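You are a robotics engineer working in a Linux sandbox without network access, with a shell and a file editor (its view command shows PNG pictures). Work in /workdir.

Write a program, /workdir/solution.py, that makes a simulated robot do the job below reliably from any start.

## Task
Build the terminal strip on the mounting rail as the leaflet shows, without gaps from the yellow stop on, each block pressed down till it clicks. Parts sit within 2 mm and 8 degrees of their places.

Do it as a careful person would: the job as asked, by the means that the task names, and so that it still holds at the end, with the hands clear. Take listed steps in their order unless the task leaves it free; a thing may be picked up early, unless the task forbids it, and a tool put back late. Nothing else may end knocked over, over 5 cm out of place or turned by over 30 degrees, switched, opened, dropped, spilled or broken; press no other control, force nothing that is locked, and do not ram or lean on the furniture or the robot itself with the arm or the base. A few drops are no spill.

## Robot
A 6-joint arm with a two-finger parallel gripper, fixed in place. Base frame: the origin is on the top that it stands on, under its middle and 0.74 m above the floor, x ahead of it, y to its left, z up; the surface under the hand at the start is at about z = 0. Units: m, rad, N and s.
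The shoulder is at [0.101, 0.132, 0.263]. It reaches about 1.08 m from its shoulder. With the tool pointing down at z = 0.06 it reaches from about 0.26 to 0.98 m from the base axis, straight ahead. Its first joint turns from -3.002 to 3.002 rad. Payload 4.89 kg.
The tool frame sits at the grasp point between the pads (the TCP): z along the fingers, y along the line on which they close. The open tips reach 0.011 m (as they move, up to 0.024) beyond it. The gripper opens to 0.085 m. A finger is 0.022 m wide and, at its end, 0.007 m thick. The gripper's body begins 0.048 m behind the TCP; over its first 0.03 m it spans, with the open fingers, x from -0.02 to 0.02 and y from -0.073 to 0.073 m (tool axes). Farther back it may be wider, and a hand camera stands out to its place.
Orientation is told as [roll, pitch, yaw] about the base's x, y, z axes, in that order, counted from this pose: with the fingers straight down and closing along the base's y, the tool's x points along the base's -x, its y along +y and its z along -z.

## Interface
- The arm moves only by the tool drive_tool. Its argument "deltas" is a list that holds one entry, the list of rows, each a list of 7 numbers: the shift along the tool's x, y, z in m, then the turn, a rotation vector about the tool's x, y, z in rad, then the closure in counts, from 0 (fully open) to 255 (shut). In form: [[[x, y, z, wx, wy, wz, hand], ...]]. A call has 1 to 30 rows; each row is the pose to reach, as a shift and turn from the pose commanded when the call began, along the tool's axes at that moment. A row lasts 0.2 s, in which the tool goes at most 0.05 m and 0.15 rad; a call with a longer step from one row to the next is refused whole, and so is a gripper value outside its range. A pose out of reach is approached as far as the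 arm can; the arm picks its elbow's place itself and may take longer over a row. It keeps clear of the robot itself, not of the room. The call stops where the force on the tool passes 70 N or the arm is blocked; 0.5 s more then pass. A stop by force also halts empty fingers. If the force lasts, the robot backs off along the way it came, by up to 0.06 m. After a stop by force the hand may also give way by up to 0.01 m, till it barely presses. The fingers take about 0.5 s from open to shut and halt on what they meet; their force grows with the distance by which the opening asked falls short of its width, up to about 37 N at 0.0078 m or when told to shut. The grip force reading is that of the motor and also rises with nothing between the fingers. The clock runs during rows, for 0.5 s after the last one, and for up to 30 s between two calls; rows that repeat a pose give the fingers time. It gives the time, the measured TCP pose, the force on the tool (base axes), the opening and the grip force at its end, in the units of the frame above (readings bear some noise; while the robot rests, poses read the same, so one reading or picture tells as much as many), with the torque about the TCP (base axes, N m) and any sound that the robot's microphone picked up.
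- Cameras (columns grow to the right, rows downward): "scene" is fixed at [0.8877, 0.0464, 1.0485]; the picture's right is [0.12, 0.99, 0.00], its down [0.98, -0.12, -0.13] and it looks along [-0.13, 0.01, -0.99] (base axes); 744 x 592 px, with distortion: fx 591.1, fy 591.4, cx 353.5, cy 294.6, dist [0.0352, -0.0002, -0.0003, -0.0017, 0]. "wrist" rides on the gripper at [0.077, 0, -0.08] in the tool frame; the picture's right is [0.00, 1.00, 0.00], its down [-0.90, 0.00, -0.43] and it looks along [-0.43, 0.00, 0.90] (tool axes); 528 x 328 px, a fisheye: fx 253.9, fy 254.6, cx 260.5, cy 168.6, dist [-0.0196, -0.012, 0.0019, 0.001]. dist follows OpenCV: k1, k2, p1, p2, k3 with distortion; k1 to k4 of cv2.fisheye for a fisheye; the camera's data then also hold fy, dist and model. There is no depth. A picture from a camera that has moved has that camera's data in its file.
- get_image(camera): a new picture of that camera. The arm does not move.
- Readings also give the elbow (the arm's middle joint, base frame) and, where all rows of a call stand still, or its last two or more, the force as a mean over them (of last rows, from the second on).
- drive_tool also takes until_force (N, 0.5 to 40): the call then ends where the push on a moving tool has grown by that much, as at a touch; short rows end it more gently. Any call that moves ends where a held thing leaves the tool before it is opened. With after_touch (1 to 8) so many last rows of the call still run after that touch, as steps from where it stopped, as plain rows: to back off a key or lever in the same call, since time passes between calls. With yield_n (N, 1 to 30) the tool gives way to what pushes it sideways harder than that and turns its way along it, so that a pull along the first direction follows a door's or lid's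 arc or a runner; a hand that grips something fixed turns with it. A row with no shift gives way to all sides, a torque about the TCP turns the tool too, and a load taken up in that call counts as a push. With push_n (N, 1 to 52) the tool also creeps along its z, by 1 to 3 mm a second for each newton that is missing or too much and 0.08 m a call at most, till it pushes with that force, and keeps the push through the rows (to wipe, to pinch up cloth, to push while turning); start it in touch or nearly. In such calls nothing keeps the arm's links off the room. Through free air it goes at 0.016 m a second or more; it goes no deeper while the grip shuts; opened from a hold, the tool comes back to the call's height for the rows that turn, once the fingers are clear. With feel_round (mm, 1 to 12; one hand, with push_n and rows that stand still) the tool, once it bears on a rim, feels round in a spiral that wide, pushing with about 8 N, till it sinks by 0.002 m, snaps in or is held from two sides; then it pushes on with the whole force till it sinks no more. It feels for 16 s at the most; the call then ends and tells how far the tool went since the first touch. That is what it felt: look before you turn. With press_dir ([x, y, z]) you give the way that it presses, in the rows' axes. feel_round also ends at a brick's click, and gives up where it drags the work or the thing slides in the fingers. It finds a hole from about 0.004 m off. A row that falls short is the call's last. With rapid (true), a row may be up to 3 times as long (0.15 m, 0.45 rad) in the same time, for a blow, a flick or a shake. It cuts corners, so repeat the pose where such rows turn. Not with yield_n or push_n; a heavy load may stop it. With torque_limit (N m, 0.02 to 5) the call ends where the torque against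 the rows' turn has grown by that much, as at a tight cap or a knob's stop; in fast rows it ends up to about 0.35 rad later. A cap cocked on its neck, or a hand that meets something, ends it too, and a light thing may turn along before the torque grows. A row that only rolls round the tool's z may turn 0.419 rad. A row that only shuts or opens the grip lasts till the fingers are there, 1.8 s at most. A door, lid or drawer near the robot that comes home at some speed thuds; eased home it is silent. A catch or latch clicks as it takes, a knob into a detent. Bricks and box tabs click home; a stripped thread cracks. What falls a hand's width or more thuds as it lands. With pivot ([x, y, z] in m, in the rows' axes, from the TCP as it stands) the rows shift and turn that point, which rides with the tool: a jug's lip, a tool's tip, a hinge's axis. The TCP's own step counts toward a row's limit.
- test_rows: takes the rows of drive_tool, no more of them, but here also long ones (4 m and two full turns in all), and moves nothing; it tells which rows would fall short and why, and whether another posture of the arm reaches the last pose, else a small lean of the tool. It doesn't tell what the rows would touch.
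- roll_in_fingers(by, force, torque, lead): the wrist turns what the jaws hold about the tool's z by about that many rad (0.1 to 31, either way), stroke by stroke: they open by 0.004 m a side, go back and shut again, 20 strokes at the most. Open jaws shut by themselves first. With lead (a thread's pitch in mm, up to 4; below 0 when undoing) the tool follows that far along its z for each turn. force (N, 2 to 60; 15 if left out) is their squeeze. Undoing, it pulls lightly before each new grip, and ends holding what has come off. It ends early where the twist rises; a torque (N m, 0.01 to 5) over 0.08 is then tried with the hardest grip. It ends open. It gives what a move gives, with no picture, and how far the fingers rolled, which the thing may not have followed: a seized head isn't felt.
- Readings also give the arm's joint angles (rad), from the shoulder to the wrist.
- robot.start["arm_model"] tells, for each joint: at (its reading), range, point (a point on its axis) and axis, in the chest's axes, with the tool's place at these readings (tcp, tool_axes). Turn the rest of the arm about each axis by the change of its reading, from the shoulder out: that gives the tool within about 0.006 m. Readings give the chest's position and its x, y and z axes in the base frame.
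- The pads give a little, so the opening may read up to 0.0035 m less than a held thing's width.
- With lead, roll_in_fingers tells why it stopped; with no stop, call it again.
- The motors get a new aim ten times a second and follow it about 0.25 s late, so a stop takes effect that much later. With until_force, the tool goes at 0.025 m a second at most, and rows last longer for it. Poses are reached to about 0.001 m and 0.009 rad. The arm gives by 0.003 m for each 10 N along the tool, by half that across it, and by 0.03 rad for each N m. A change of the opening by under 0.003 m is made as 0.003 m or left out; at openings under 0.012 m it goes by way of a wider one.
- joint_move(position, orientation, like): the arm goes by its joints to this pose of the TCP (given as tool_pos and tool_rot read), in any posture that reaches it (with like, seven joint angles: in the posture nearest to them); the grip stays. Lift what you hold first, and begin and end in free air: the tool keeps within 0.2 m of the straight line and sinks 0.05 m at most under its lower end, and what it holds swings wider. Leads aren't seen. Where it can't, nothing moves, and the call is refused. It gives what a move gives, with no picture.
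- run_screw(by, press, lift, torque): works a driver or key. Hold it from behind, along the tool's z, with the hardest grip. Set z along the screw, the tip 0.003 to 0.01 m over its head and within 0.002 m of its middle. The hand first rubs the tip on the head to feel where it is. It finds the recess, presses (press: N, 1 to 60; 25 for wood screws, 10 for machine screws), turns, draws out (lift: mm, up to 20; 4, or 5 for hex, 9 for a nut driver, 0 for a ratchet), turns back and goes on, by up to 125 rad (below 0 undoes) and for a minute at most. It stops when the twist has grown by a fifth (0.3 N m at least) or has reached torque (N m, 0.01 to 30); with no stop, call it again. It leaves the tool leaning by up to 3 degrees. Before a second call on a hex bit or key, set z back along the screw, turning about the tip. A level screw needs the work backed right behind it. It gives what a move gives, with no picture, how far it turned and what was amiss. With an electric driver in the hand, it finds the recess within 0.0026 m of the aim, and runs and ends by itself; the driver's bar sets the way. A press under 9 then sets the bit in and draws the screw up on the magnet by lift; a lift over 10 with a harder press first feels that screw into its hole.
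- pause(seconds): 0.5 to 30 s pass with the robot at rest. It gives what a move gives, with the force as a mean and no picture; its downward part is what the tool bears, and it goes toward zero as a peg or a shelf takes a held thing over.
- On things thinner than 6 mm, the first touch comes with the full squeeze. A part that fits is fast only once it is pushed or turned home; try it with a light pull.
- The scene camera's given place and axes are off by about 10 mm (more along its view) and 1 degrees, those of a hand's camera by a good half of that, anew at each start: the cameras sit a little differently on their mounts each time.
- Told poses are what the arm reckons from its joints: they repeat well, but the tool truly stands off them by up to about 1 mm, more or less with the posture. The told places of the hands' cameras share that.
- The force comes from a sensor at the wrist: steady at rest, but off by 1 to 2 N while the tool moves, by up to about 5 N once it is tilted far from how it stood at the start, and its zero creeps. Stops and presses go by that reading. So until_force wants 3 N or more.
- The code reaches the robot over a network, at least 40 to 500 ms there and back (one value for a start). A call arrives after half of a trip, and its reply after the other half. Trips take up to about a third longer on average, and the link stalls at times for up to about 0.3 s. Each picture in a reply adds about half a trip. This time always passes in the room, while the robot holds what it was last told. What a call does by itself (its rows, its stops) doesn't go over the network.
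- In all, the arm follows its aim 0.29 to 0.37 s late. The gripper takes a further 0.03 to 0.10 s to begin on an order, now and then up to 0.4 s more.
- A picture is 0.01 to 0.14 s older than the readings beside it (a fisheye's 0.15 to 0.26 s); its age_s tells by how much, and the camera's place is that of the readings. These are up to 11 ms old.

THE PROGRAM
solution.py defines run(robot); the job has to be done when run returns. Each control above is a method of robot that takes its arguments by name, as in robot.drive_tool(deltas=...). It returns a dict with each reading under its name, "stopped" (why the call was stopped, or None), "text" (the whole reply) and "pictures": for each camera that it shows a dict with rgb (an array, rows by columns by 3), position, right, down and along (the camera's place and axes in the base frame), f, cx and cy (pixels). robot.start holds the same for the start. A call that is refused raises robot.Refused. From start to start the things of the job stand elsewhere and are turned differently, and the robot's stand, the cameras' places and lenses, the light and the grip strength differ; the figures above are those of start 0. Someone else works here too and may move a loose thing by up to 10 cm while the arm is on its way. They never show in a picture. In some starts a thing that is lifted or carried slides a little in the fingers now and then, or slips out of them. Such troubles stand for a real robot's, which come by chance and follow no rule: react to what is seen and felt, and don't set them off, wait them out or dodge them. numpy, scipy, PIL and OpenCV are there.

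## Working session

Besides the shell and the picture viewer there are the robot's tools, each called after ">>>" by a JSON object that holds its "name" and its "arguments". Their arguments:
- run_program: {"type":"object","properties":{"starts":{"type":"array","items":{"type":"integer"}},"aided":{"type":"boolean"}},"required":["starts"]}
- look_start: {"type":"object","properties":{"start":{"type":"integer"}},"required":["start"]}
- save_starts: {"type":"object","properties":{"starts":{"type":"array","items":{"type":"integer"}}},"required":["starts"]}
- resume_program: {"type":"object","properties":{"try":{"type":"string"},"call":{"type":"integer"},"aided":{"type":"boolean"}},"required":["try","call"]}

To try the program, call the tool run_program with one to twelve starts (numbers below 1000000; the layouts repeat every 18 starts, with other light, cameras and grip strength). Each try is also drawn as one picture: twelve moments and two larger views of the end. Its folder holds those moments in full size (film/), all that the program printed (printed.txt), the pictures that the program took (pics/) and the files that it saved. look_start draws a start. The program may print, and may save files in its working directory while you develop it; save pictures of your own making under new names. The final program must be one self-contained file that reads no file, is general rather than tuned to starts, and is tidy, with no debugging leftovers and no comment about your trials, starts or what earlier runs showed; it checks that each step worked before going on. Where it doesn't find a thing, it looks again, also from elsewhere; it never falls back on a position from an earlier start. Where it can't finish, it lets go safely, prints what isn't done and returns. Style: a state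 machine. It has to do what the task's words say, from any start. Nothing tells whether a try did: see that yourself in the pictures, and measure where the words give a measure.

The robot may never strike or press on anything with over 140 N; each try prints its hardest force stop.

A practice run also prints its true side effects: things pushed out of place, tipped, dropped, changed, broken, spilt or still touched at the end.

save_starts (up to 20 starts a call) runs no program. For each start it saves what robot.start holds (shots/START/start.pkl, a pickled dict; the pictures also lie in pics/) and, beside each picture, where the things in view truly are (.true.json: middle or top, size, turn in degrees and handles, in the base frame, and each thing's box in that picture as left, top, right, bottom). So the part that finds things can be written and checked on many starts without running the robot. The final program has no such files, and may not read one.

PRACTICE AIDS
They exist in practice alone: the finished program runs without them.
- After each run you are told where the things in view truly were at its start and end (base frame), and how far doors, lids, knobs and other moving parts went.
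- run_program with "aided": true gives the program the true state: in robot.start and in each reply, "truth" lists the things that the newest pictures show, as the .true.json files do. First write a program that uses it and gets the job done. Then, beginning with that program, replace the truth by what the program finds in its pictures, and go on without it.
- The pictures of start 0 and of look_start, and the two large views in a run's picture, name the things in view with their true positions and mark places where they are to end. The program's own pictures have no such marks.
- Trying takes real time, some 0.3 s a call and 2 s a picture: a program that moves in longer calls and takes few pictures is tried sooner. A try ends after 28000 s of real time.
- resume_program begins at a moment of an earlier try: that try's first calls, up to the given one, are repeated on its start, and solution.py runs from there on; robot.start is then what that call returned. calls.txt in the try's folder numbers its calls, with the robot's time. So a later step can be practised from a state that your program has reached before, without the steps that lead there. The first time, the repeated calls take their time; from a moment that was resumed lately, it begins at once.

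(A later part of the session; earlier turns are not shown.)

```bash
cd /workdir && ls runs | tail -22; cat dev/lg.sh; cat src/00_head.py src/10_geom.py
```

```text
028_start38
028_start39
028_start45
028_start50
029_start54
029_start55
029_start56
029_start57
029_start58
029_start59
029_start60
029_start61
029_start62
030_start63
030_start64
030_start65
030_start66
030_start67
030_start68
030_start69
030_start70
030_start71
#!/bin/bash
# lg.sh RUN from to
awk -v a=$2 -v b=$3 '{n=substr($1,2)+0} (n>=a&&n<=b)' /workdir/runs/$1/log.txt | grep -v STATE | sed 's/stopped in row \([0-9]*\): the force on the tool changed.*\] F/touch row \1 F/; s/terminal//; s/  */ /g' | cut -c1-${4:-150}
"""Builds the terminal strip on the mounting rail.

Models of the board, the trays and the parts are fitted to the pictures. For each seat of the strip, in
the leaflet's order, the state machine (class Job) then goes through

    choose -> inspect -> pick -> bring -> click_in or plug_in -> release -> check_plug -> note_seated

A step that does not work out raises a Setback. The hand then draws back, a lost part is searched for,
and a part that lies badly is set down anew or pushed into the open.
"""

import contextlib
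import functools
import itertools
import math
from collections import Counter, namedtuple

import cv2
import numpy as np
from scipy.spatial import ConvexHull
from scipy.spatial.transform import Rotation

# ---------------------------------------------------------------- geometry

MM = 1e-3
UP = np.array([0.0, 0.0, 1.0])
TOOL_DOWN = np.diag([-1.0, 1.0, -1.0])
SIDE_LIGHT = np.array([0.6, 0.57, 0.5])     # on upright faces, compared with level ones


def pose(rot=None, at=(0.0, 0.0, 0.0)):
    T = np.eye(4)
    if rot is not None:
        T[:3, :3] = rot
    T[:3, 3] = at
    return T


def shift(x=0.0, y=0.0, z=0.0):
    return pose(None, (x, y, z))


def turn(x=0.0, y=0.0, z=0.0):
    """The pose that turns by this rotation vector."""
    return pose(cv2.Rodrigues(np.array([x, y, z], float))[0])


def inv(T):
    return pose(T[:3, :3].T, -T[:3, :3].T @ T[:3, 3])


def carry(T, points):
    return np.asarray(points, float) @ T[:3, :3].T + T[:3, 3]


def rotvec(rot):
    return Rotation.from_matrix(rot[:3, :3]).as_rotvec()


def unit(v):
    return v / (np.linalg.norm(v, axis=-1, keepdims=True) + 1e-12)


def heading(T):
    return math.atan2(T[1, 0], T[0, 0])


def wrap(angle):
    return (angle + math.pi) % (2 * math.pi) - math.pi


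def moved(T, by):
    """T shifted in the base frame."""
    return pose(T[:3, :3], T[:3, 3] + by)


def nudged(T, twist):
    """T shifted and turned about its own origin, both along the base's axes."""
    return pose(turn(*twist[3:])[:3, :3] @ T[:3, :3], T[:3, 3] + twist[:3])


def between(A, B, share):
    rot = A[:3, :3] @ turn(*(share * rotvec(inv(A) @ B)))[:3, :3]
    return pose(rot, A[:3, 3] + share * (B[:3, 3] - A[:3, 3]))


def apart(A, B):
    """Distance and angle between two poses."""
    return np.linalg.norm(A[:3, 3] - B[:3, 3]), np.linalg.norm(rotvec(inv(A) @ B))


# A convex solid; frame holds the axes along which a box fits it best.
Piece = namedtuple("Piece", "corners planes edges paint frame")
Boxes = namedtuple("Boxes", "centres axes halves")


def prism(axis, low, high, outline, paint):
    """A convex outline (mm, over the other two axes) drawn out along an axis."""
    n = len(outline)
    others = [a for a in range(3) if a != axis]
    corners = np.zeros((2 * n, 3))
    corners[:, others] = np.tile(outline, (2, 1))
    corners[:, axis] = [low] * n + [high] * n
    corners *= MM
    along = np.eye(3)[axis]
    middle = corners.mean(0)
    planes = []
    faces = [(-along, 0), (along, n)]
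    faces += [(unit(np.cross(corners[(i + 1) % n] - corners[i], along)), i) for i in range(n)]
    for normal, i in faces:
        normal = normal if normal @ (corners[i] - middle) > 0 else -normal
        planes.append([*normal, normal @ corners[i]])
    edges = [e for i in range(n) for e in ((i, (i + 1) % n), (n + i, n + (i + 1) % n), (i, n + i))]
    return Piece(corners, np.array(planes), edges, paint, np.eye(3))


def box(xs, ys, zs, paint):
    """A box in mm; a single number stands for plus and minus that much."""
    (x0, x1), (y0, y1), (z0, z1) = (sorted(s) if np.ndim(s) else (-s, s) for s in (xs, ys, zs))
    return prism(2, z0, z1, [(x0, y0), (x1, y0), (x1, y1), (x0, y1)], paint)


def slab(half_x, side, paint):
    """A plate across x whose outline is this (y, z) side and its mirror image."""
    return prism(0, -half_x, half_x, side + [(-y, z) for y, z in side[::-1]], paint)


def disc(x, y, z, radius, paint):
    ring = [(x + radius * math.cos(a), y + radius * math.sin(a)) for a in np.arange(8) * math.pi / 4]
    return prism(2, z - 0.5, z + 0.1, ring, paint)


def turned(piece, T):
    rot = T[:3, :3]
    planes = np.c_[piece.planes[:, :3] @ rot.T, piece.planes[:, 3]]
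    return Piece(piece.corners @ rot.T, planes, piece.edges, piece.paint, rot @ piece.frame)


def rod(radius, zs, paint):
    """An eight-sided rod along z, made of four boxes."""
    return [turned(box(radius, radius * math.tan(math.pi / 8), zs, paint), turn(z=k * math.pi / 4)) for k in range(4)]


class Shape:
    """A rigid thing made of convex pieces, with points spread along their edges."""

    SIDES = 10

    def __init__(self, pieces, spacing=1.5 * MM):
        self.pieces = pieces
        self.planes = np.zeros((len(pieces), self.SIDES, 4))
        self.planes[..., 3] = 1.0
        for row, piece in zip(self.planes, pieces):
            row[:len(piece.planes)] = piece.planes
        self.colours = np.array([PAINTS[p.paint] for p in pieces], float)
        self.lows = np.array([p.corners.min(0) for p in pieces])
        self.highs = np.array([p.corners.max(0) for p in pieces])
        self.low, self.high = self.lows.min(0), self.highs.max(0)
        self.middle = (self.low + self.high) / 2
        self.radius = np.linalg.norm(self.high - self.middle)
        self.corners = np.vstack([p.corners for p in pieces])
        spans = [(p.frame, p.corners @ p.frame) for p in pieces]
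        self.boxes = Boxes(np.array([frame @ (c.min(0) + c.max(0)) / 2 for frame, c in spans]),
                           np.array([frame.T for frame, _ in spans]),
                           np.array([np.ptp(c, axis=0) / 2 for _, c in spans]))
        ends = [(p.corners[i], p.corners[j]) for p in pieces for i, j in p.edges]
        counts = [int(np.linalg.norm(b - a) / spacing) for a, b in ends]
        self.points = np.vstack([a + np.outer((np.arange(n) + 1) / (n + 1), b - a)
                                 for (a, b), n in zip(ends, counts)])
        self.tangents = np.repeat([unit(b - a) for a, b in ends], counts, 0)
        self.edge_of = np.repeat(np.arange(len(ends)), counts)

    def inside(self, points):
        """Whether each point lies in each piece."""
        return (np.einsum("pfk,nk->npf", self.planes[..., :3], points) <= self.planes[..., 3] + 1e-9).all(2)

    def cast(self, eye, rays):
        """Distance, piece and face at which each ray first meets the shape."""
        far = np.full(len(rays), np.inf)
        piece = np.zeros(len(rays), int)
        face = np.zeros(len(rays), int)
        to_middles = (self.lows + self.highs) / 2 - eye
        radii = np.linalg.norm(self.highs - self.lows, axis=1) / 2
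        near = (rays @ to_middles.T) ** 2 > (to_middles ** 2).sum(1) - radii ** 2
        for k in np.flatnonzero(near.any(0)):
            rows = np.flatnonzero(near[:, k])
            planes = self.pieces[k].planes
            slope = rays[rows] @ planes[:, :3].T
            slope[np.abs(slope) < 1e-12] = 1e-12
            t = (planes[:, 3] - planes[:, :3] @ eye) / slope
            entries = np.where(slope < 0, t, -np.inf)
            entry = entries.max(1)
            hit = (entry < np.where(slope > 0, t, np.inf).min(1)) & (entry > 0) & (entry < far[rows] - 1e-7)
            rows = rows[hit]
            far[rows], piece[rows], face[rows] = entry[hit], k, entries[hit].argmax(1)
        return far, piece, face


class Thing:
    """A shape at a pose. The margin is the room left round it because that pose is uncertain."""

    def __init__(self, kind, shape, T, margin=0.0):
        self.kind, self.shape, self.T, self.margin = kind, shape, T, margin

    @property
    def middle(self):
        return carry(self.T, self.shape.middle)


Hits = namedtuple("Hits", "far thing piece normal colour")


def cast(things, eye, rays):
    """What each ray from the eye meets first; thing -1 is the table."""
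    n = len(rays)
    far = np.where(rays[:, 2] < -1e-6, (eye[2] + 0.003) / np.maximum(-rays[:, 2], 1e-6), 10.0)
    hits = Hits(far, np.full(n, -1), np.zeros(n, int), np.tile(UP, (n, 1)),
                np.tile(np.array(PAINTS["table"], float), (n, 1)))
    for k, thing in enumerate(things):
        to = thing.middle - eye
        rows = np.flatnonzero((rays @ to) ** 2 > to @ to - thing.shape.radius ** 2)
        if len(rows):
            rot = thing.T[:3, :3]
            t, piece, face = thing.shape.cast((eye - thing.T[:3, 3]) @ rot, rays[rows] @ rot)
            first = t < far[rows]
            rows, piece = rows[first], piece[first]
            far[rows], hits.thing[rows], hits.piece[rows] = t[first], k, piece
            hits.normal[rows] = thing.shape.planes[piece, face[first], :3] @ rot.T
            hits.colour[rows] = thing.shape.colours[piece]
    return hits


def shaded(hits):
    """The colours to expect at these hits under light from above."""
    return hits.colour * (SIDE_LIGHT + (1 - SIDE_LIGHT) * hits.normal[:, 2:])


def boxes_of(things):
    return joined([(carry(t.T, t.shape.boxes.centres), t.shape.boxes.axes @ t.T[:3, :3].T,
                    t.shape.boxes.halves + t.margin) for t in things])


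def joined(groups):
    return Boxes(*(np.concatenate(column) for column in zip(*groups)))


def gaps_between(a, b, shifts, enough=0.02):
    """The least distance between two sets of boxes (below 0 where they overlap) for each shift of the first."""
    reach_a, reach_b = (np.einsum("nij,ni->nj", np.abs(s.axes), s.halves) for s in (a, b))
    offsets = b.centres[None] - a.centres[:, None]
    astray = np.abs(offsets - (shifts.max(0) + shifts.min(0)) / 2) - np.ptp(shifts, axis=0) / 2
    i, j = np.nonzero((astray - reach_a[:, None] - reach_b[None]).max(2) < enough)
    if len(i) == 0:
        return np.full(len(shifts), enough)
    crossed = np.cross(a.axes[i][:, :, None], b.axes[j][:, None]).reshape(-1, 9, 3)
    lines = np.concatenate([a.axes[i], b.axes[j], unit(crossed)], 1)
    spread = sum((np.abs(lines @ s.axes[k].transpose(0, 2, 1)) * s.halves[k][:, None]).sum(2)
                 for s, k in ((a, i), (b, j)))
    spread[:, 6:][np.linalg.norm(crossed, axis=2) < 1e-6] = np.inf
    gaps = np.abs(lines @ offsets[i, j][..., None] - lines @ shifts.T) - spread[..., None]
    return np.minimum(enough, gaps.max(1).min(0))


def gap_between(a, b, enough=0.02):
    return gaps_between(a, b, np.zeros((1, 3)), enough)[0]
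```

```bash
cd /workdir && cat src/70_job.py
```

```text
# ---------------------------------------------------------- the state machine

GUARD = 7.0             # N; a push that ends an approach
HARDEST_PUSH = 32.0     # N, for clicking a block in
SIDE_GAP = 4 * MM       # a block comes down this far from its neighbour
UNSEEN_SLIDE = 8 * MM   # a part may have slid this far in the fingers since it was last looked at
MOST_SETBACKS = 20      # with no part added to the strip in between
MOST_TRIES = 3          # to fit a part with one and the same grip


class Job:
    """Each state is a method that does one step, checks it, and returns the next state."""

    def __init__(self, robot):
        self.cell = Cell(robot)
        self.arm = self.cell.arm
        self.plan = None
        self.lost_at = None     # where a missing part was last known to be
        self.searched = False   # since the last setback
        self.searches = 0
        self.setbacks = 0
        self.tries = 0

    def run(self):
        state = self.sight
        while state not in (self.finish, self.give_up):
            trace("STATE", state.__name__)
            try:
                state = state()
            except Exception as setback:    # a fit that breaks down also calls for a fresh look
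                print(f"Setback: {setback}")
                trace("".join(__import__("traceback").format_exception(setback)) * (not isinstance(setback, Setback)))
                self.setbacks += 1
                self.searched = False
                state = self.recover
            if self.setbacks > MOST_SETBACKS:
                state = self.give_up
        state()

    @property
    def seat(self):
        """The number of the first seat that is still empty."""
        return min(set(range(len(SEATS))) - set(self.cell.built), default=None)

    def seated(self, index):
        """The part as it is to sit in this seat."""
        kind = SEATS[index].kind
        return Thing(kind, KINDS[kind].shape, self.cell.fixtures["board"].T @ SEATS[index].T)

    def at_hand(self):
        """The known loose parts that fit the next seat."""
        return [t for t in self.cell.loose if t.kind == SEATS[self.seat].kind]

    # Finding things

    def sight(self):
        """Finds the board, the trays and the leaflet roughly."""
        cell = self.cell
        for swing in (0.0, 0.9, -1.8):
            cell.park(swing)
            cell.overview = cell.look("scene")
            cell.sight_fixtures(cell.overview)
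            if len(cell.fixtures) == len(FIXTURES):
                return self.measure
        for bearing in (0.0, 0.5, 1.0, -0.5, -1.0):
            cell.sight_fixtures(cell.survey(bearing))
            if len(cell.fixtures) == len(FIXTURES):
                return self.measure
        raise Setback("cannot find the " + ", ".join(sorted(set(FIXTURES) - set(cell.fixtures))))

    def measure(self):
        """Measures the board and the trays from close by, then looks for the small parts."""
        cell = self.cell
        if "board" not in cell.measured:
            cell.measure_board()
            cell.measured.add("board")
        for name in TRAY_SLOTS:
            if name not in cell.measured:
                cell.measure_tray(name)
                cell.measured.add(name)
        cell.align_scene_camera(cell.overview)
        cell.measured.add("leaflet")
        cell.follow_hints(cell.overview, 5)
        return self.choose

    def search(self):
        """Looks for missing parts: where one was lost, then with the scene camera, then all over the table."""
        cell = self.cell
        cell.dismissed.clear()
        if self.lost_at is not None:
            point, self.lost_at = self.lost_at, None
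            with contextlib.suppress(Unreachable):
                view = cell.look_at(point, 0.25)
                if self.plug_shows(self.seat, view):
                    return self.note_seated
                cell.follow_hints(view, 2)
        if cell.missing():
            with contextlib.suppress(Unreachable):
                cell.park((0.0, 0.7, -0.7)[self.searches % 3])
            self.searches += 1
            cell.overview = cell.look("scene")
            cell.follow_hints(cell.overview, 4)
        for point in cell.sweep_points():
            if not self.at_hand():
                with contextlib.suppress(Unreachable):
                    cell.follow_hints(cell.look_at(point, 0.32, 2.4 * self.searches), 1)
        if not self.at_hand():
            raise Setback(f"cannot find the {SEATS[self.seat].kind}")
        self.searched = True
        return self.choose

    def lose(self, part, why):
        """Forgets where the part is, and returns the setback."""
        if part is self.cell.held:
            self.cell.held, self.lost_at = None, carry(self.arm.pose, part.middle) * (1, 1, 0) + 0.03 * UP
        else:
            self.cell.loose.remove(part)
            self.lost_at = part.middle
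        return Setback(why)

    # Deciding what to move

    def plan_for(self, part, ignored=None):
        """The plan that brings the part to the next seat, or else to where it can be taken well; or None."""
        others = [t for t in self.cell.things(without=part) if t is not ignored]
        direct = None
        if part in self.at_hand() and all(t is part for t in self.in_the_way()):
            direct = plan_move(part, seat_targets(self.seated(self.seat).T), others)
        if direct and (direct.cost < AWKWARD or not KINDS[part.kind].stands):
            return direct
        seat = self.seated([seat.kind for seat in SEATS].index(part.kind)).T
        aside = plan_setting_down(part, seat, self.cell.free_spots(), others)
        return aside._replace(cost=aside.cost + AWKWARD) if aside else direct

    def in_the_way(self):
        """Loose parts that lie where the strip is still to grow."""
        to_come = boxes_of([self.seated(k) for k in range(len(SEATS)) if k not in self.cell.built])
        return [t for t in self.cell.loose if gap_between(boxes_of([t]), to_come) < 0.015]

    def blockers(self, part):
        """The loose neighbours, of which any one keeps the hand from this part."""
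        near = [t for t in self.cell.loose if t is not part and np.linalg.norm(t.middle - part.middle) < 0.09]
        return [t for t in near if self.plan_for(part, ignored=t)]

    def choose(self):
        if len(self.cell.measured) < len(FIXTURES):
            return self.sight
        if self.seat is None:
            return self.check_strip
        if not self.at_hand() or (self.cell.missing() and not self.searched):
            return self.search
        parts = self.in_the_way() or self.at_hand()
        plans = list(filter(None, map(self.plan_for, parts))) \
            or list(filter(None, map(self.plan_for, self.blockers(parts[0]))))
        if not plans:
            return self.shove
        self.plan = min(plans, key=lambda plan: plan.cost)
        return self.pick if self.plan.thing is self.cell.just_seen else self.inspect

    def inspect(self):
        """A last look at the part from close by, since it may have been moved."""
        cell, part = self.cell, self.plan.thing
        tool = part.T @ inv(self.plan.hold)
        view = cell.look_at(part.middle, 0.17, heading(tool @ pose(TOOL_DOWN)))
        seen = relocate_part(part, view, cell.things(without=part))
        trace("inspect", part.kind, (seen.thing.middle - part.middle) / MM, apart(seen.thing.T, part.T)[1], seen[1:])
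        if not convincing(seen) or np.linalg.norm(seen.thing.middle - part.middle) > 4 * MM:
            raise self.lose(part, f"the {part.kind} is not where it was")
        part.T = seen.thing.T
        self.plan = self.plan_for(part) or self.plan
        return self.pick

    def shove(self):
        """Pushes a part that the jaws cannot get round into the open."""
        cell, arm, part = self.cell, self.arm, (self.in_the_way() or self.at_hand())[0]
        if part is not cell.just_seen:
            raise self.lose(part, f"the {part.kind} is hard to get at")
        plan = plan_shove(part, cell.free_spots()[0], cell.things(without=part))
        if plan is None:
            raise self.lose(part, f"there is no way to take the {part.kind}")
        trace("shove", plan.way, lean_of(plan.tool[:3, :3]))
        cell.travel([raised(plan.tool, SHUT)], SHUT)
        if arm.line(plan.tool, step=0.005, until_force=GUARD):
            arm.line(moved(plan.tool, plan.way), step=0.003, until_force=GUARD)
            trace("shoved", arm.force - arm.idle_force, arm.pose[:3, 3] - plan.tool[:3, 3])
            part.T = moved(part.T, arm.pose[:3, 3] - plan.tool[:3, 3])
            arm.line(moved(arm.aim, -2 * MM * unit(plan.way)))
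        raise self.lose(part, f"the {part.kind} had to be pushed into the open")

    # Moving it

    def holds(self):
        return -4 < self.arm.width - self.plan.width < 2.5 and self.arm.width > 1

    def check_grip(self):
        if not self.holds():
            raise self.lose(self.cell.held, f"the {self.cell.held.kind} is not between the jaws")

    def pick(self):
        cell, arm, plan = self.cell, self.arm, self.plan
        part, load = plan.thing, Thing(plan.thing.kind, plan.thing.shape, plan.hold)
        tool = part.T @ inv(plan.hold)
        trace("plan", part.kind, plan.width, inv(plan.hold)[:3, 3] / MM, lean_of(tool[:3, :3]), lean_of((plan.target @ inv(plan.hold))[:3, :3]), plan.cost, plan.target[:3, 3], plan.target[2, 2])
        cell.travel([raised(tool, plan.opening)], plan.opening)
        if not arm.line(tool, step=0.005, rest=1, until_force=GUARD):
            raise self.lose(part, f"the hand met something on its way down to the {part.kind}")
        x, _, z = (inv(arm.pose) @ part.T)[:3, 3]
        arm.grip(0)
        trace("gripped", arm.width, arm.force - arm.idle_force)
        cell.loose.remove(part)
        cell.held, self.tries = Thing(part.kind, part.shape, pose(plan.hold[:3, :3], (x, plan.hold[1, 3], z))), 0
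        self.check_grip()
        lifted = arm.line(moved(tool, 0.02 * UP), step=0.007) and arm.line(raised(tool, plan.width, load))
        self.check_grip()
        if not lifted:
            raise Setback(f"the {part.kind} does not come free")
        return self.bring

    def bound_for_seat(self):
        return apart(self.plan.target, self.seated(self.seat).T)[0] < MM

    def tool_at_target(self):
        return self.plan.target @ inv(self.cell.held.T)

    def bring(self):
        """Brings the part over its place, and looks how far it has slid in the fingers."""
        cell, arm, held = self.cell, self.arm, self.cell.held
        self.tries += 1
        cell.travel([raised(self.tool_at_target(), self.plan.width, held)])
        self.check_grip()
        downs = [held.T[:3, :3] @ -T[2, :3] for T in (self.plan.thing.T, self.plan.target)]
        seen = locate_held(held, cell.look(), arm.pose, cell.things(), unit(sum(downs) * (1, 0, 1)))
        now = inv(arm.pose) @ seen.thing.T
        trace("held", held.kind, (carry(now, held.shape.middle) - held.middle) / MM, seen[1:])
        if seen.support > 0.3 and apart(now, held.T)[0] > 2.5 * MM:
            held.T = now
        if not self.bound_for_seat():
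            return self.set_down
        return self.plug_in if SEATS[self.seat].hosts else self.click_in

    def lower(self, T):
        arrived = self.arm.line(T, step=0.005, until_force=GUARD)
        self.check_grip()
        if not arrived:
            raise Setback(f"the {self.cell.held.kind} met something on its way down")

    def sink(self, tool):
        """Lowers the part till it touches; tells how far above this pose the tool is then."""
        self.arm.touch(moved(tool, -4 * MM * UP))
        self.check_grip()
        trace("sunk", self.arm.force - self.arm.idle_force, (self.arm.pose[:3, 3] - tool[:3, 3]) / MM, self.arm.clicked)
        return self.arm.pose[2, 3] - tool[2, 3]

    def click_in(self):
        """Lowers a block beside its neighbour, closes the gap, and presses till it clicks."""
        cell, arm, held = self.cell, self.arm, self.cell.held
        along = cell.fixtures["board"].T[:3, 0]
        tool = moved(self.tool_at_target(), (0.3, 1.2, -0.6)[(self.tries - 1) % 3] * MM * along)
        for height, gap in ((0.05, SIDE_GAP), (0.014, SIDE_GAP), (0.014, 0)):
            self.lower(moved(tool, height * UP + gap * along))
        for height in np.arange(self.sink(tool) - 4 * MM, -15 * MM, -2.5 * MM):
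            if arm.clicked or arm.bearing() > HARDEST_PUSH or not arm.line(moved(tool, height * UP), step=0.003):
                break
            trace("push", height, arm.force - arm.idle_force, (arm.pose[:3, 3] - tool[:3, 3]) / MM, arm.clicked)
        if not arm.clicked:
            raise Setback(f"the {held.kind} did not click")
        return self.release

    def plug_in(self):
        """Lowers a jumper or marker into its slot, feeling round for it if need be."""
        arm, tool = self.arm, self.tool_at_target()
        self.lower(moved(tool, PLUG_DEPTH * MM * UP + UNSEEN_SLIDE * UP))
        height = self.sink(tool)
        if height > UNSEEN_SLIDE:
            arm.feel_round(2 + self.tries, GUARD)
            trace("felt", arm.force - arm.idle_force, (arm.pose[:3, 3] - tool[:3, 3]) / MM)
            tool[:2, 3] = arm.pose[:2, 3]
            height = self.sink(tool)
        if height > UNSEEN_SLIDE:
            raise Setback(f"the {self.cell.held.kind} does not go into its slot")
        arm.line(moved(tool, (height - 3 * MM) * UP), step=0.002)
        trace("pressed", arm.force - arm.idle_force, (arm.pose[:3, 3] - tool[:3, 3]) / MM)
        return self.release

    def set_down(self):
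        tool = self.tool_at_target()
        self.arm.line(moved(tool, UNSEEN_SLIDE * UP), step=0.005, until_force=GUARD)
        self.sink(tool)
        return self.release

    def let_go(self):
        """Stops pressing, opens the jaws a little and draws back."""
        arm = self.arm
        if arm.bearing() > 3:
            arm.line(arm.pose, step=0.004)
        arm.grip(max(arm.width, self.plan.width) + RELEASE_PLAY)
        self.cell.held = None
        arm.line(moved(arm.aim, 0.02 * UP), step=0.007)
        arm.line(raised(arm.aim, arm.width), free=True)

    def release(self):
        held = self.cell.held
        self.let_go()
        if not self.bound_for_seat():
            self.cell.loose.append(Thing(held.kind, held.shape, self.plan.target))
            self.setbacks += 1
            return self.choose
        return self.check_plug if SEATS[self.seat].hosts else self.note_seated

    # Checking

    def plug_shows(self, index, view):
        """Whether this is the seat of a jumper or marker, and the view shows one in it."""
        if not SEATS[index].hosts:
            return False
        plug = self.seated(index)
        seen = relocate_part(plug, view, self.cell.things(without=self.cell.built.get(index)))
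        far, angle = apart(seen.thing.T, plug.T)
        trace("plug", index, (seen.thing.middle - plug.middle) / MM, angle, seen[1:])
        return convincing(seen) and far < 2 * MM and angle < math.radians(8)

    def plug_sits(self, index):
        """Looks at a jumper or marker from one side and, if in doubt, from others."""
        plug, yaw = self.seated(index), heading(self.cell.fixtures["board"].T)
        return any(self.plug_shows(index, self.cell.look_at(plug.middle, 0.19, yaw + facing * math.pi))
                   for facing in (0.25, -0.75, 0.75))

    def check_plug(self):
        if not self.plug_sits(self.seat):
            self.lost_at = self.seated(self.seat).middle
            raise Setback(f"the {SEATS[self.seat].kind} is not in its slot")
        return self.note_seated

    def note_seated(self):
        self.cell.built[self.seat], self.setbacks = self.seated(self.seat), 0
        return self.choose

    def check_strip(self):
        """The blocks are locked, but the jumpers and markers could have been knocked out."""
        cell, board = self.cell, self.cell.fixtures["board"]
        view = cell.look_at(self.seated(len(STRIP)).middle, 0.21, heading(board.T) + 0.5 * math.pi)
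        for index in range(len(STRIP), len(SEATS)):
            if not self.plug_shows(index, view) and not self.plug_sits(index):
                self.lost_at = cell.built.pop(index).middle
                raise Setback(f"the {SEATS[index].kind} has left its slot")
        return self.finish

    # Setbacks and ends

    def recover(self):
        """Gets the hand back into free air. A part that will not go in is put aside, to be taken anew."""
        cell, arm = self.cell, self.arm
        if cell.held:
            with contextlib.suppress(Setback):
                self.check_grip()
        if not cell.held and arm.closure == 255:
            arm.grip(max(arm.width, self.plan.width) + RELEASE_PLAY)
        arm.line(raised(arm.aim, arm.width, cell.held, least=0), step=0.01, free=True)
        if not cell.held:
            return self.choose
        if self.tries >= MOST_TRIES:
            self.aim_aside()
        return self.bring

    def aim_aside(self):
        cell = self.cell
        target = resting_place(cell.held, self.plan.width, cell.free_spots(), cell.things())
        if target is not None:
            self.plan = self.plan._replace(target=target)

    def give_up(self):
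        """Puts down what is in the hand, draws back, and tells what is left to do."""
        cell, arm = self.cell, self.arm
        with contextlib.suppress(Setback):
            arm.line(raised(arm.aim, arm.width, cell.held, least=0), step=0.01, free=True)
            if cell.held:
                self.aim_aside()
                cell.travel([raised(self.tool_at_target(), self.plan.width, cell.held)])
                self.set_down()
        with contextlib.suppress(Setback):
            if cell.held:
                arm.touch(moved(arm.aim, -0.1 * UP))
                self.let_go()
            cell.park()
        left = [seat.kind for k, seat in enumerate(SEATS) if k not in cell.built]
        print("Not done. Still to be fitted: " + (", ".join(left) or "nothing, but the last check failed") + ".")

    def finish(self):
        with contextlib.suppress(Setback):
            self.cell.park()
        print("The terminal strip is built.")


def run(robot):
    Job(robot).run()
```

```bash
cd /workdir && ls runs/030_start66; cat runs/030_start66/printed.txt | grep -v STATE | grep -n -i -E "setback" ; bash dev/lg.sh 030_start66 400 470 200
```

```text
board.pkl
calls.txt
film
film.png
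log.txt
pics
printed.txt
solution.py
views.pkl
1:#333 Setback: the move was stopped: stopped in row 9: the held thing left the tool; the commanded pose is now the measured one
2:#428 Setback: the yellow marker is not between the jaws
3:#440 Setback: the yellow marker is not between the jaws
#402 TRUTH white group marker [0.592, -0.31, 0.067] -180 0
#402 plug 14 [ 0.267 0.015 -0.013] 0.00311 0.000342 0.655 0.838
#404 inspect yellow marker [-0.299 -0.047 0.002] 0.00637 0.000759 0.96 0.87
#404 plan yellow marker 38 [20.19 0. 25.2 ] 0.00313 0 18.7 [ 0.42 -0.58 0.004] 2.22e-16
#407 gripped 38.1 [ 0.03 -0.12 0.7 ]
#411 TRUTH yellow group marker [0.43, -0.57, 0.099] -41 90
#411 INHAND yellow group marker [-0.3 -0.3 -0.7] tilt 90 90
#411 held yellow marker [-0. 0. 0.003] 0.981 0.886 0.715
#413 reply 953 ["touch row 8 F [0.2, -0.6, 1.2] w 0.0381
#413 sunk [ 0.14 -0.23 0.82] [ 0.246 0.036 -0.402] False
#418 TRUTH yellow group marker [0.43, -0.57, 0.005] 45 90
#418 inspect yellow marker [-0.393 -0.471 -0.003] 0.0118 0.000718 0.947 0.87
#418 plan yellow marker 38 [21.16 0. 32.46] 0.786 0.785 15.2 [ 0.53 -0.49 0. ] 1
#421 gripped 38.1 [-0.2 0.48 2.12]
#425 INHAND yellow group marker [-0.4 -0.2 -0.2] tilt 0 0
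#425 held yellow marker [-0. 0.001 -0.113] 0.969 0.856 0.712
#426 reply 988 ['stopped in row 5: the held thing left the tool; the commanded pose is now the measured one'] F [2.6, 0.4, 1.7] w 0
#428 Setback: the yellow marker is not between the jaws
#428 
#432 TRUTH yellow group marker [0.599, -0.49, 0.005] -1 90
#432 plug 15 [-0.189 0.335 0. ] 0.00531 0 -0.694 0.254
#432 hint yellow 0.589 [ 0.591 -0.49 0.011]
#434 glimpse yellow marker [ 0.599 -0.49 0.005] 0.000724 0.945 0.889 []
#436 examined yellow marker [ 0.599 -0.49 0.004] [ 1. -0.001 0.001] 0.00132 0.952 0.85
#436 plan yellow marker 38 [21.16 0. 32.46] 0.784 0.785 15.3 [ 0.43 -0.57 0. ] 1
#440 gripped 0 [-0.25 -0.26 0.58]
#440 Setback: the yellow marker is not between the jaws
#440 
#444 TRUTH yellow group marker [0.654, -0.548, 0.005] 0 90
#444 plug 15 [-0.15 1.86 0. ] 0.00832 0 -0.761 0.374
#444 hint yellow 0.568 [ 0.651 -0.546 0.013]
#446 glimpse yellow marker [ 0.655 -0.548 0.004] 0.000757 0.943 0.904 []
#448 examined yellow marker [ 0.655 -0.548 0.004] [ 1. -0.002 0. ] 0.0014 0.947 0.859
#448 plan yellow marker 38 [21.16 0. 32.46] 0.785 0.785 15.2 [ 0.43 -0.57 0. ] 1
#451 gripped 38.1 [-0.09 -0.49 0.44]
#455 INHAND yellow group marker [-0.2 -0.3 -1.1] tilt 1 0
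#455 held yellow marker [-0. 0. 0.112] 1.07 0.91 0.8
#457 reply 1.09e+03 ["touch row 8 F [-0.3, -2.7, -0.5] w 0.0381
#457 sunk [-0.07 0.1 0.88] [ 0.254 -0.044 -0.72 ] False
#462 TRUTH yellow group marker [0.431, -0.57, 0.015] 0 2
#462 inspect yellow marker [ 1.65 0.62 -0. ] 0.00979 0.000332 0.939 0.866
#462 plan yellow marker 9 [ 0. -0. 46.44] 7.12e-06 0.00255 1.33 [ 0.716 -0.31 0.052] 1
#465 gripped 9.2 [ 0.63 -0.21 0.73]
#469 INHAND yellow group marker [-0.7 -0.6 -0.3] tilt 3 0
#469 held yellow marker [0.001 0. 0.82 ] 0.815 0.607 0.633
```

```bash
cd /workdir && cat runs/030_start71/printed.txt | grep -v STATE | grep -n -i -E "setback" ; bash dev/lg.sh 030_start71 345 430 200
```

```text
1:#360 Setback: the move was stopped: stopped in row 4: the held thing left the tool; the commanded pose is now the measured one
2:#397 Setback: the yellow marker is not where it was
3:#423 Setback: the yellow marker is not between the jaws
#345 reply 659 ["touch row 17 F [-0.3, -0.8, 1.0] w 0.0092
#345 sunk [0.62 0.44 1.2 ] [ 0.249 -0.361 -0.148] False
#346 pressed [-0.48 -0.96 7.1 ] [ 0.549 -0.161 -0.148]
#352 TRUTH white group marker [0.624, -0.142, 0.067] -45 0
#352 plug 14 [-0.179 -0.214 0.008] 0.00212 0.000257 0.43 0.871
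#354 inspect yellow marker [-0.038 -0.138 -0.002] 0.00545 0.000353 0.929 0.907
#354 plan yellow marker 9 [ 0. -0. 46.44] 0.00147 0.00193 1.32 [ 0.712 -0.23 0.053] 1
#357 gripped 9.2 [ 0.59 -0.25 0.85]
#360 reply 686 ['heard: thud', 'stopped in row 4: the held thing left the tool; the commanded pose is now the measured one'] F [-0.7, -0.3, -0.1] w 0
#360 Setback: the move was stopped: stopped in row 4: the held thing left the tool; the commanded pose is now the measured one
#360 
#364 TRUTH yellow group marker [0.592, -0.227, 0.005] -48 90
#364 plug 15 [-2.21 -0.5 -0. ] 0.0329 0 -0.835 0.325
#364 hint yellow 0.565 [ 0.596 -0.232 0.013]
#366 glimpse yellow marker [ 0.592 -0.226 0.004] 0.000741 0.941 0.931 []
#368 examined yellow marker [ 0.592 -0.226 0.004] [ 1. -0. -0.002] 0.00142 0.945 0.908
#368 plan yellow marker 29 [21.57 0.1 14.5 ] 0.00183 0 19.7 [ 0.527 -0.47 0.004] 2.22e-16
#371 gripped 28.8 [ 0.52 -0.11 0.02]
#375 TRUTH yellow group marker [0.538, -0.481, 0.1] -42 88
#375 INHAND yellow group marker [-0.5 0.4 -0.7] tilt 88 90
#375 held yellow marker [-0. 0.001 0.251] 1.02 0.86 0.759
#377 reply 725 ["touch row 9 F [-0.9, -0.7, 0.1] w 0.0288
#377 sunk [-0.17 0.1 0.33] [ 0.687 -0.284 -0.09 ] False
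#382 TRUTH yellow group marker [0.538, -0.481, 0.005] -45 90
#382 inspect yellow marker [ 0.719 -0.034 -0.031] 0.00333 0.000736 0.937 0.891
#382 plan yellow marker 38 [21.16 0. 32.46] 0.784 0.785 15.2 [ 0.453 -0.339 0. ] 1
#385 gripped 38 [ 0.19 -0.27 -1.11]
#389 INHAND yellow group marker [0.9 0.1 0. ] tilt 0 0
#389 held yellow marker [ 0.001 -0.001 0.759] 1.03 0.925 0.75
#391 reply 759 ["touch row 9 F [-1.1, -0.5, 2.2] w 0.038
#391 sunk [-0.42 -0.03 1.12] [0.139 0.206 0.355] False
#397 TRUTH yellow group marker [0.453, -0.326, 0.005] 90 90
#397 inspect yellow marker [-2.43 15.04 -0.02] 0.0126 2.01e-05 0.375 0.218
#397 Setback: the yellow marker is not where it was
#397 
#400 plug 15 [0. 0. 0.] 0 0 0 0
#400 hint yellow 0.576 [ 0.456 -0.322 0.012]
#402 glimpse yellow marker [ 0.454 -0.325 0.004] 0.000746 0.952 0.929 []
#404 examined yellow marker [ 0.454 -0.325 0.004] [ 1. -0.002 -0.001] 0.00155 0.948 0.935
#404 plan yellow marker 38 [20.19 0. 21.2 ] 0.00208 0 18.5 [ 0.527 -0.49 0.004] 2.22e-16
#407 gripped 38 [ 0.38 -0.47 0.53]
#411 INHAND yellow group marker [-0.7 0.5 -0.8] tilt 90 90
#411 held yellow marker [-0. 0. -0.208] 1.02 0.891 0.749
#413 reply 810 ["touch row 8 F [-0.9, -0.3, 0.4] w 0.038
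#413 sunk [-0.09 0.36 0.98] [-0.234 -0.005 -0.139] False
#418 inspect yellow marker [-0.134 -0.163 -0.005] 0.00851 0.000784 0.944 0.911
#418 plan yellow marker 38 [21.51 0. 29.99] 0.785 0.787 7.24 [ 0.712 -0.23 0.053] 1
#421 gripped 38 [-0.06 0.31 -0.24]
#423 reply 828 ['stopped in row 4: the held thing left the tool; the commanded pose is now the measured one'] F [-0.4, 1.5, -1.4] w 0
#423 Setback: the yellow marker is not between the jaws
#423 
#427 plug 15 [0. 0. 0.] 0 0 0 0
#427 hint yellow 0.57 [ 0.542 -0.478 0.013]
#429 glimpse yellow marker [ 0.536 -0.483 0.005] 0.000801 0.946 0.927 []
```

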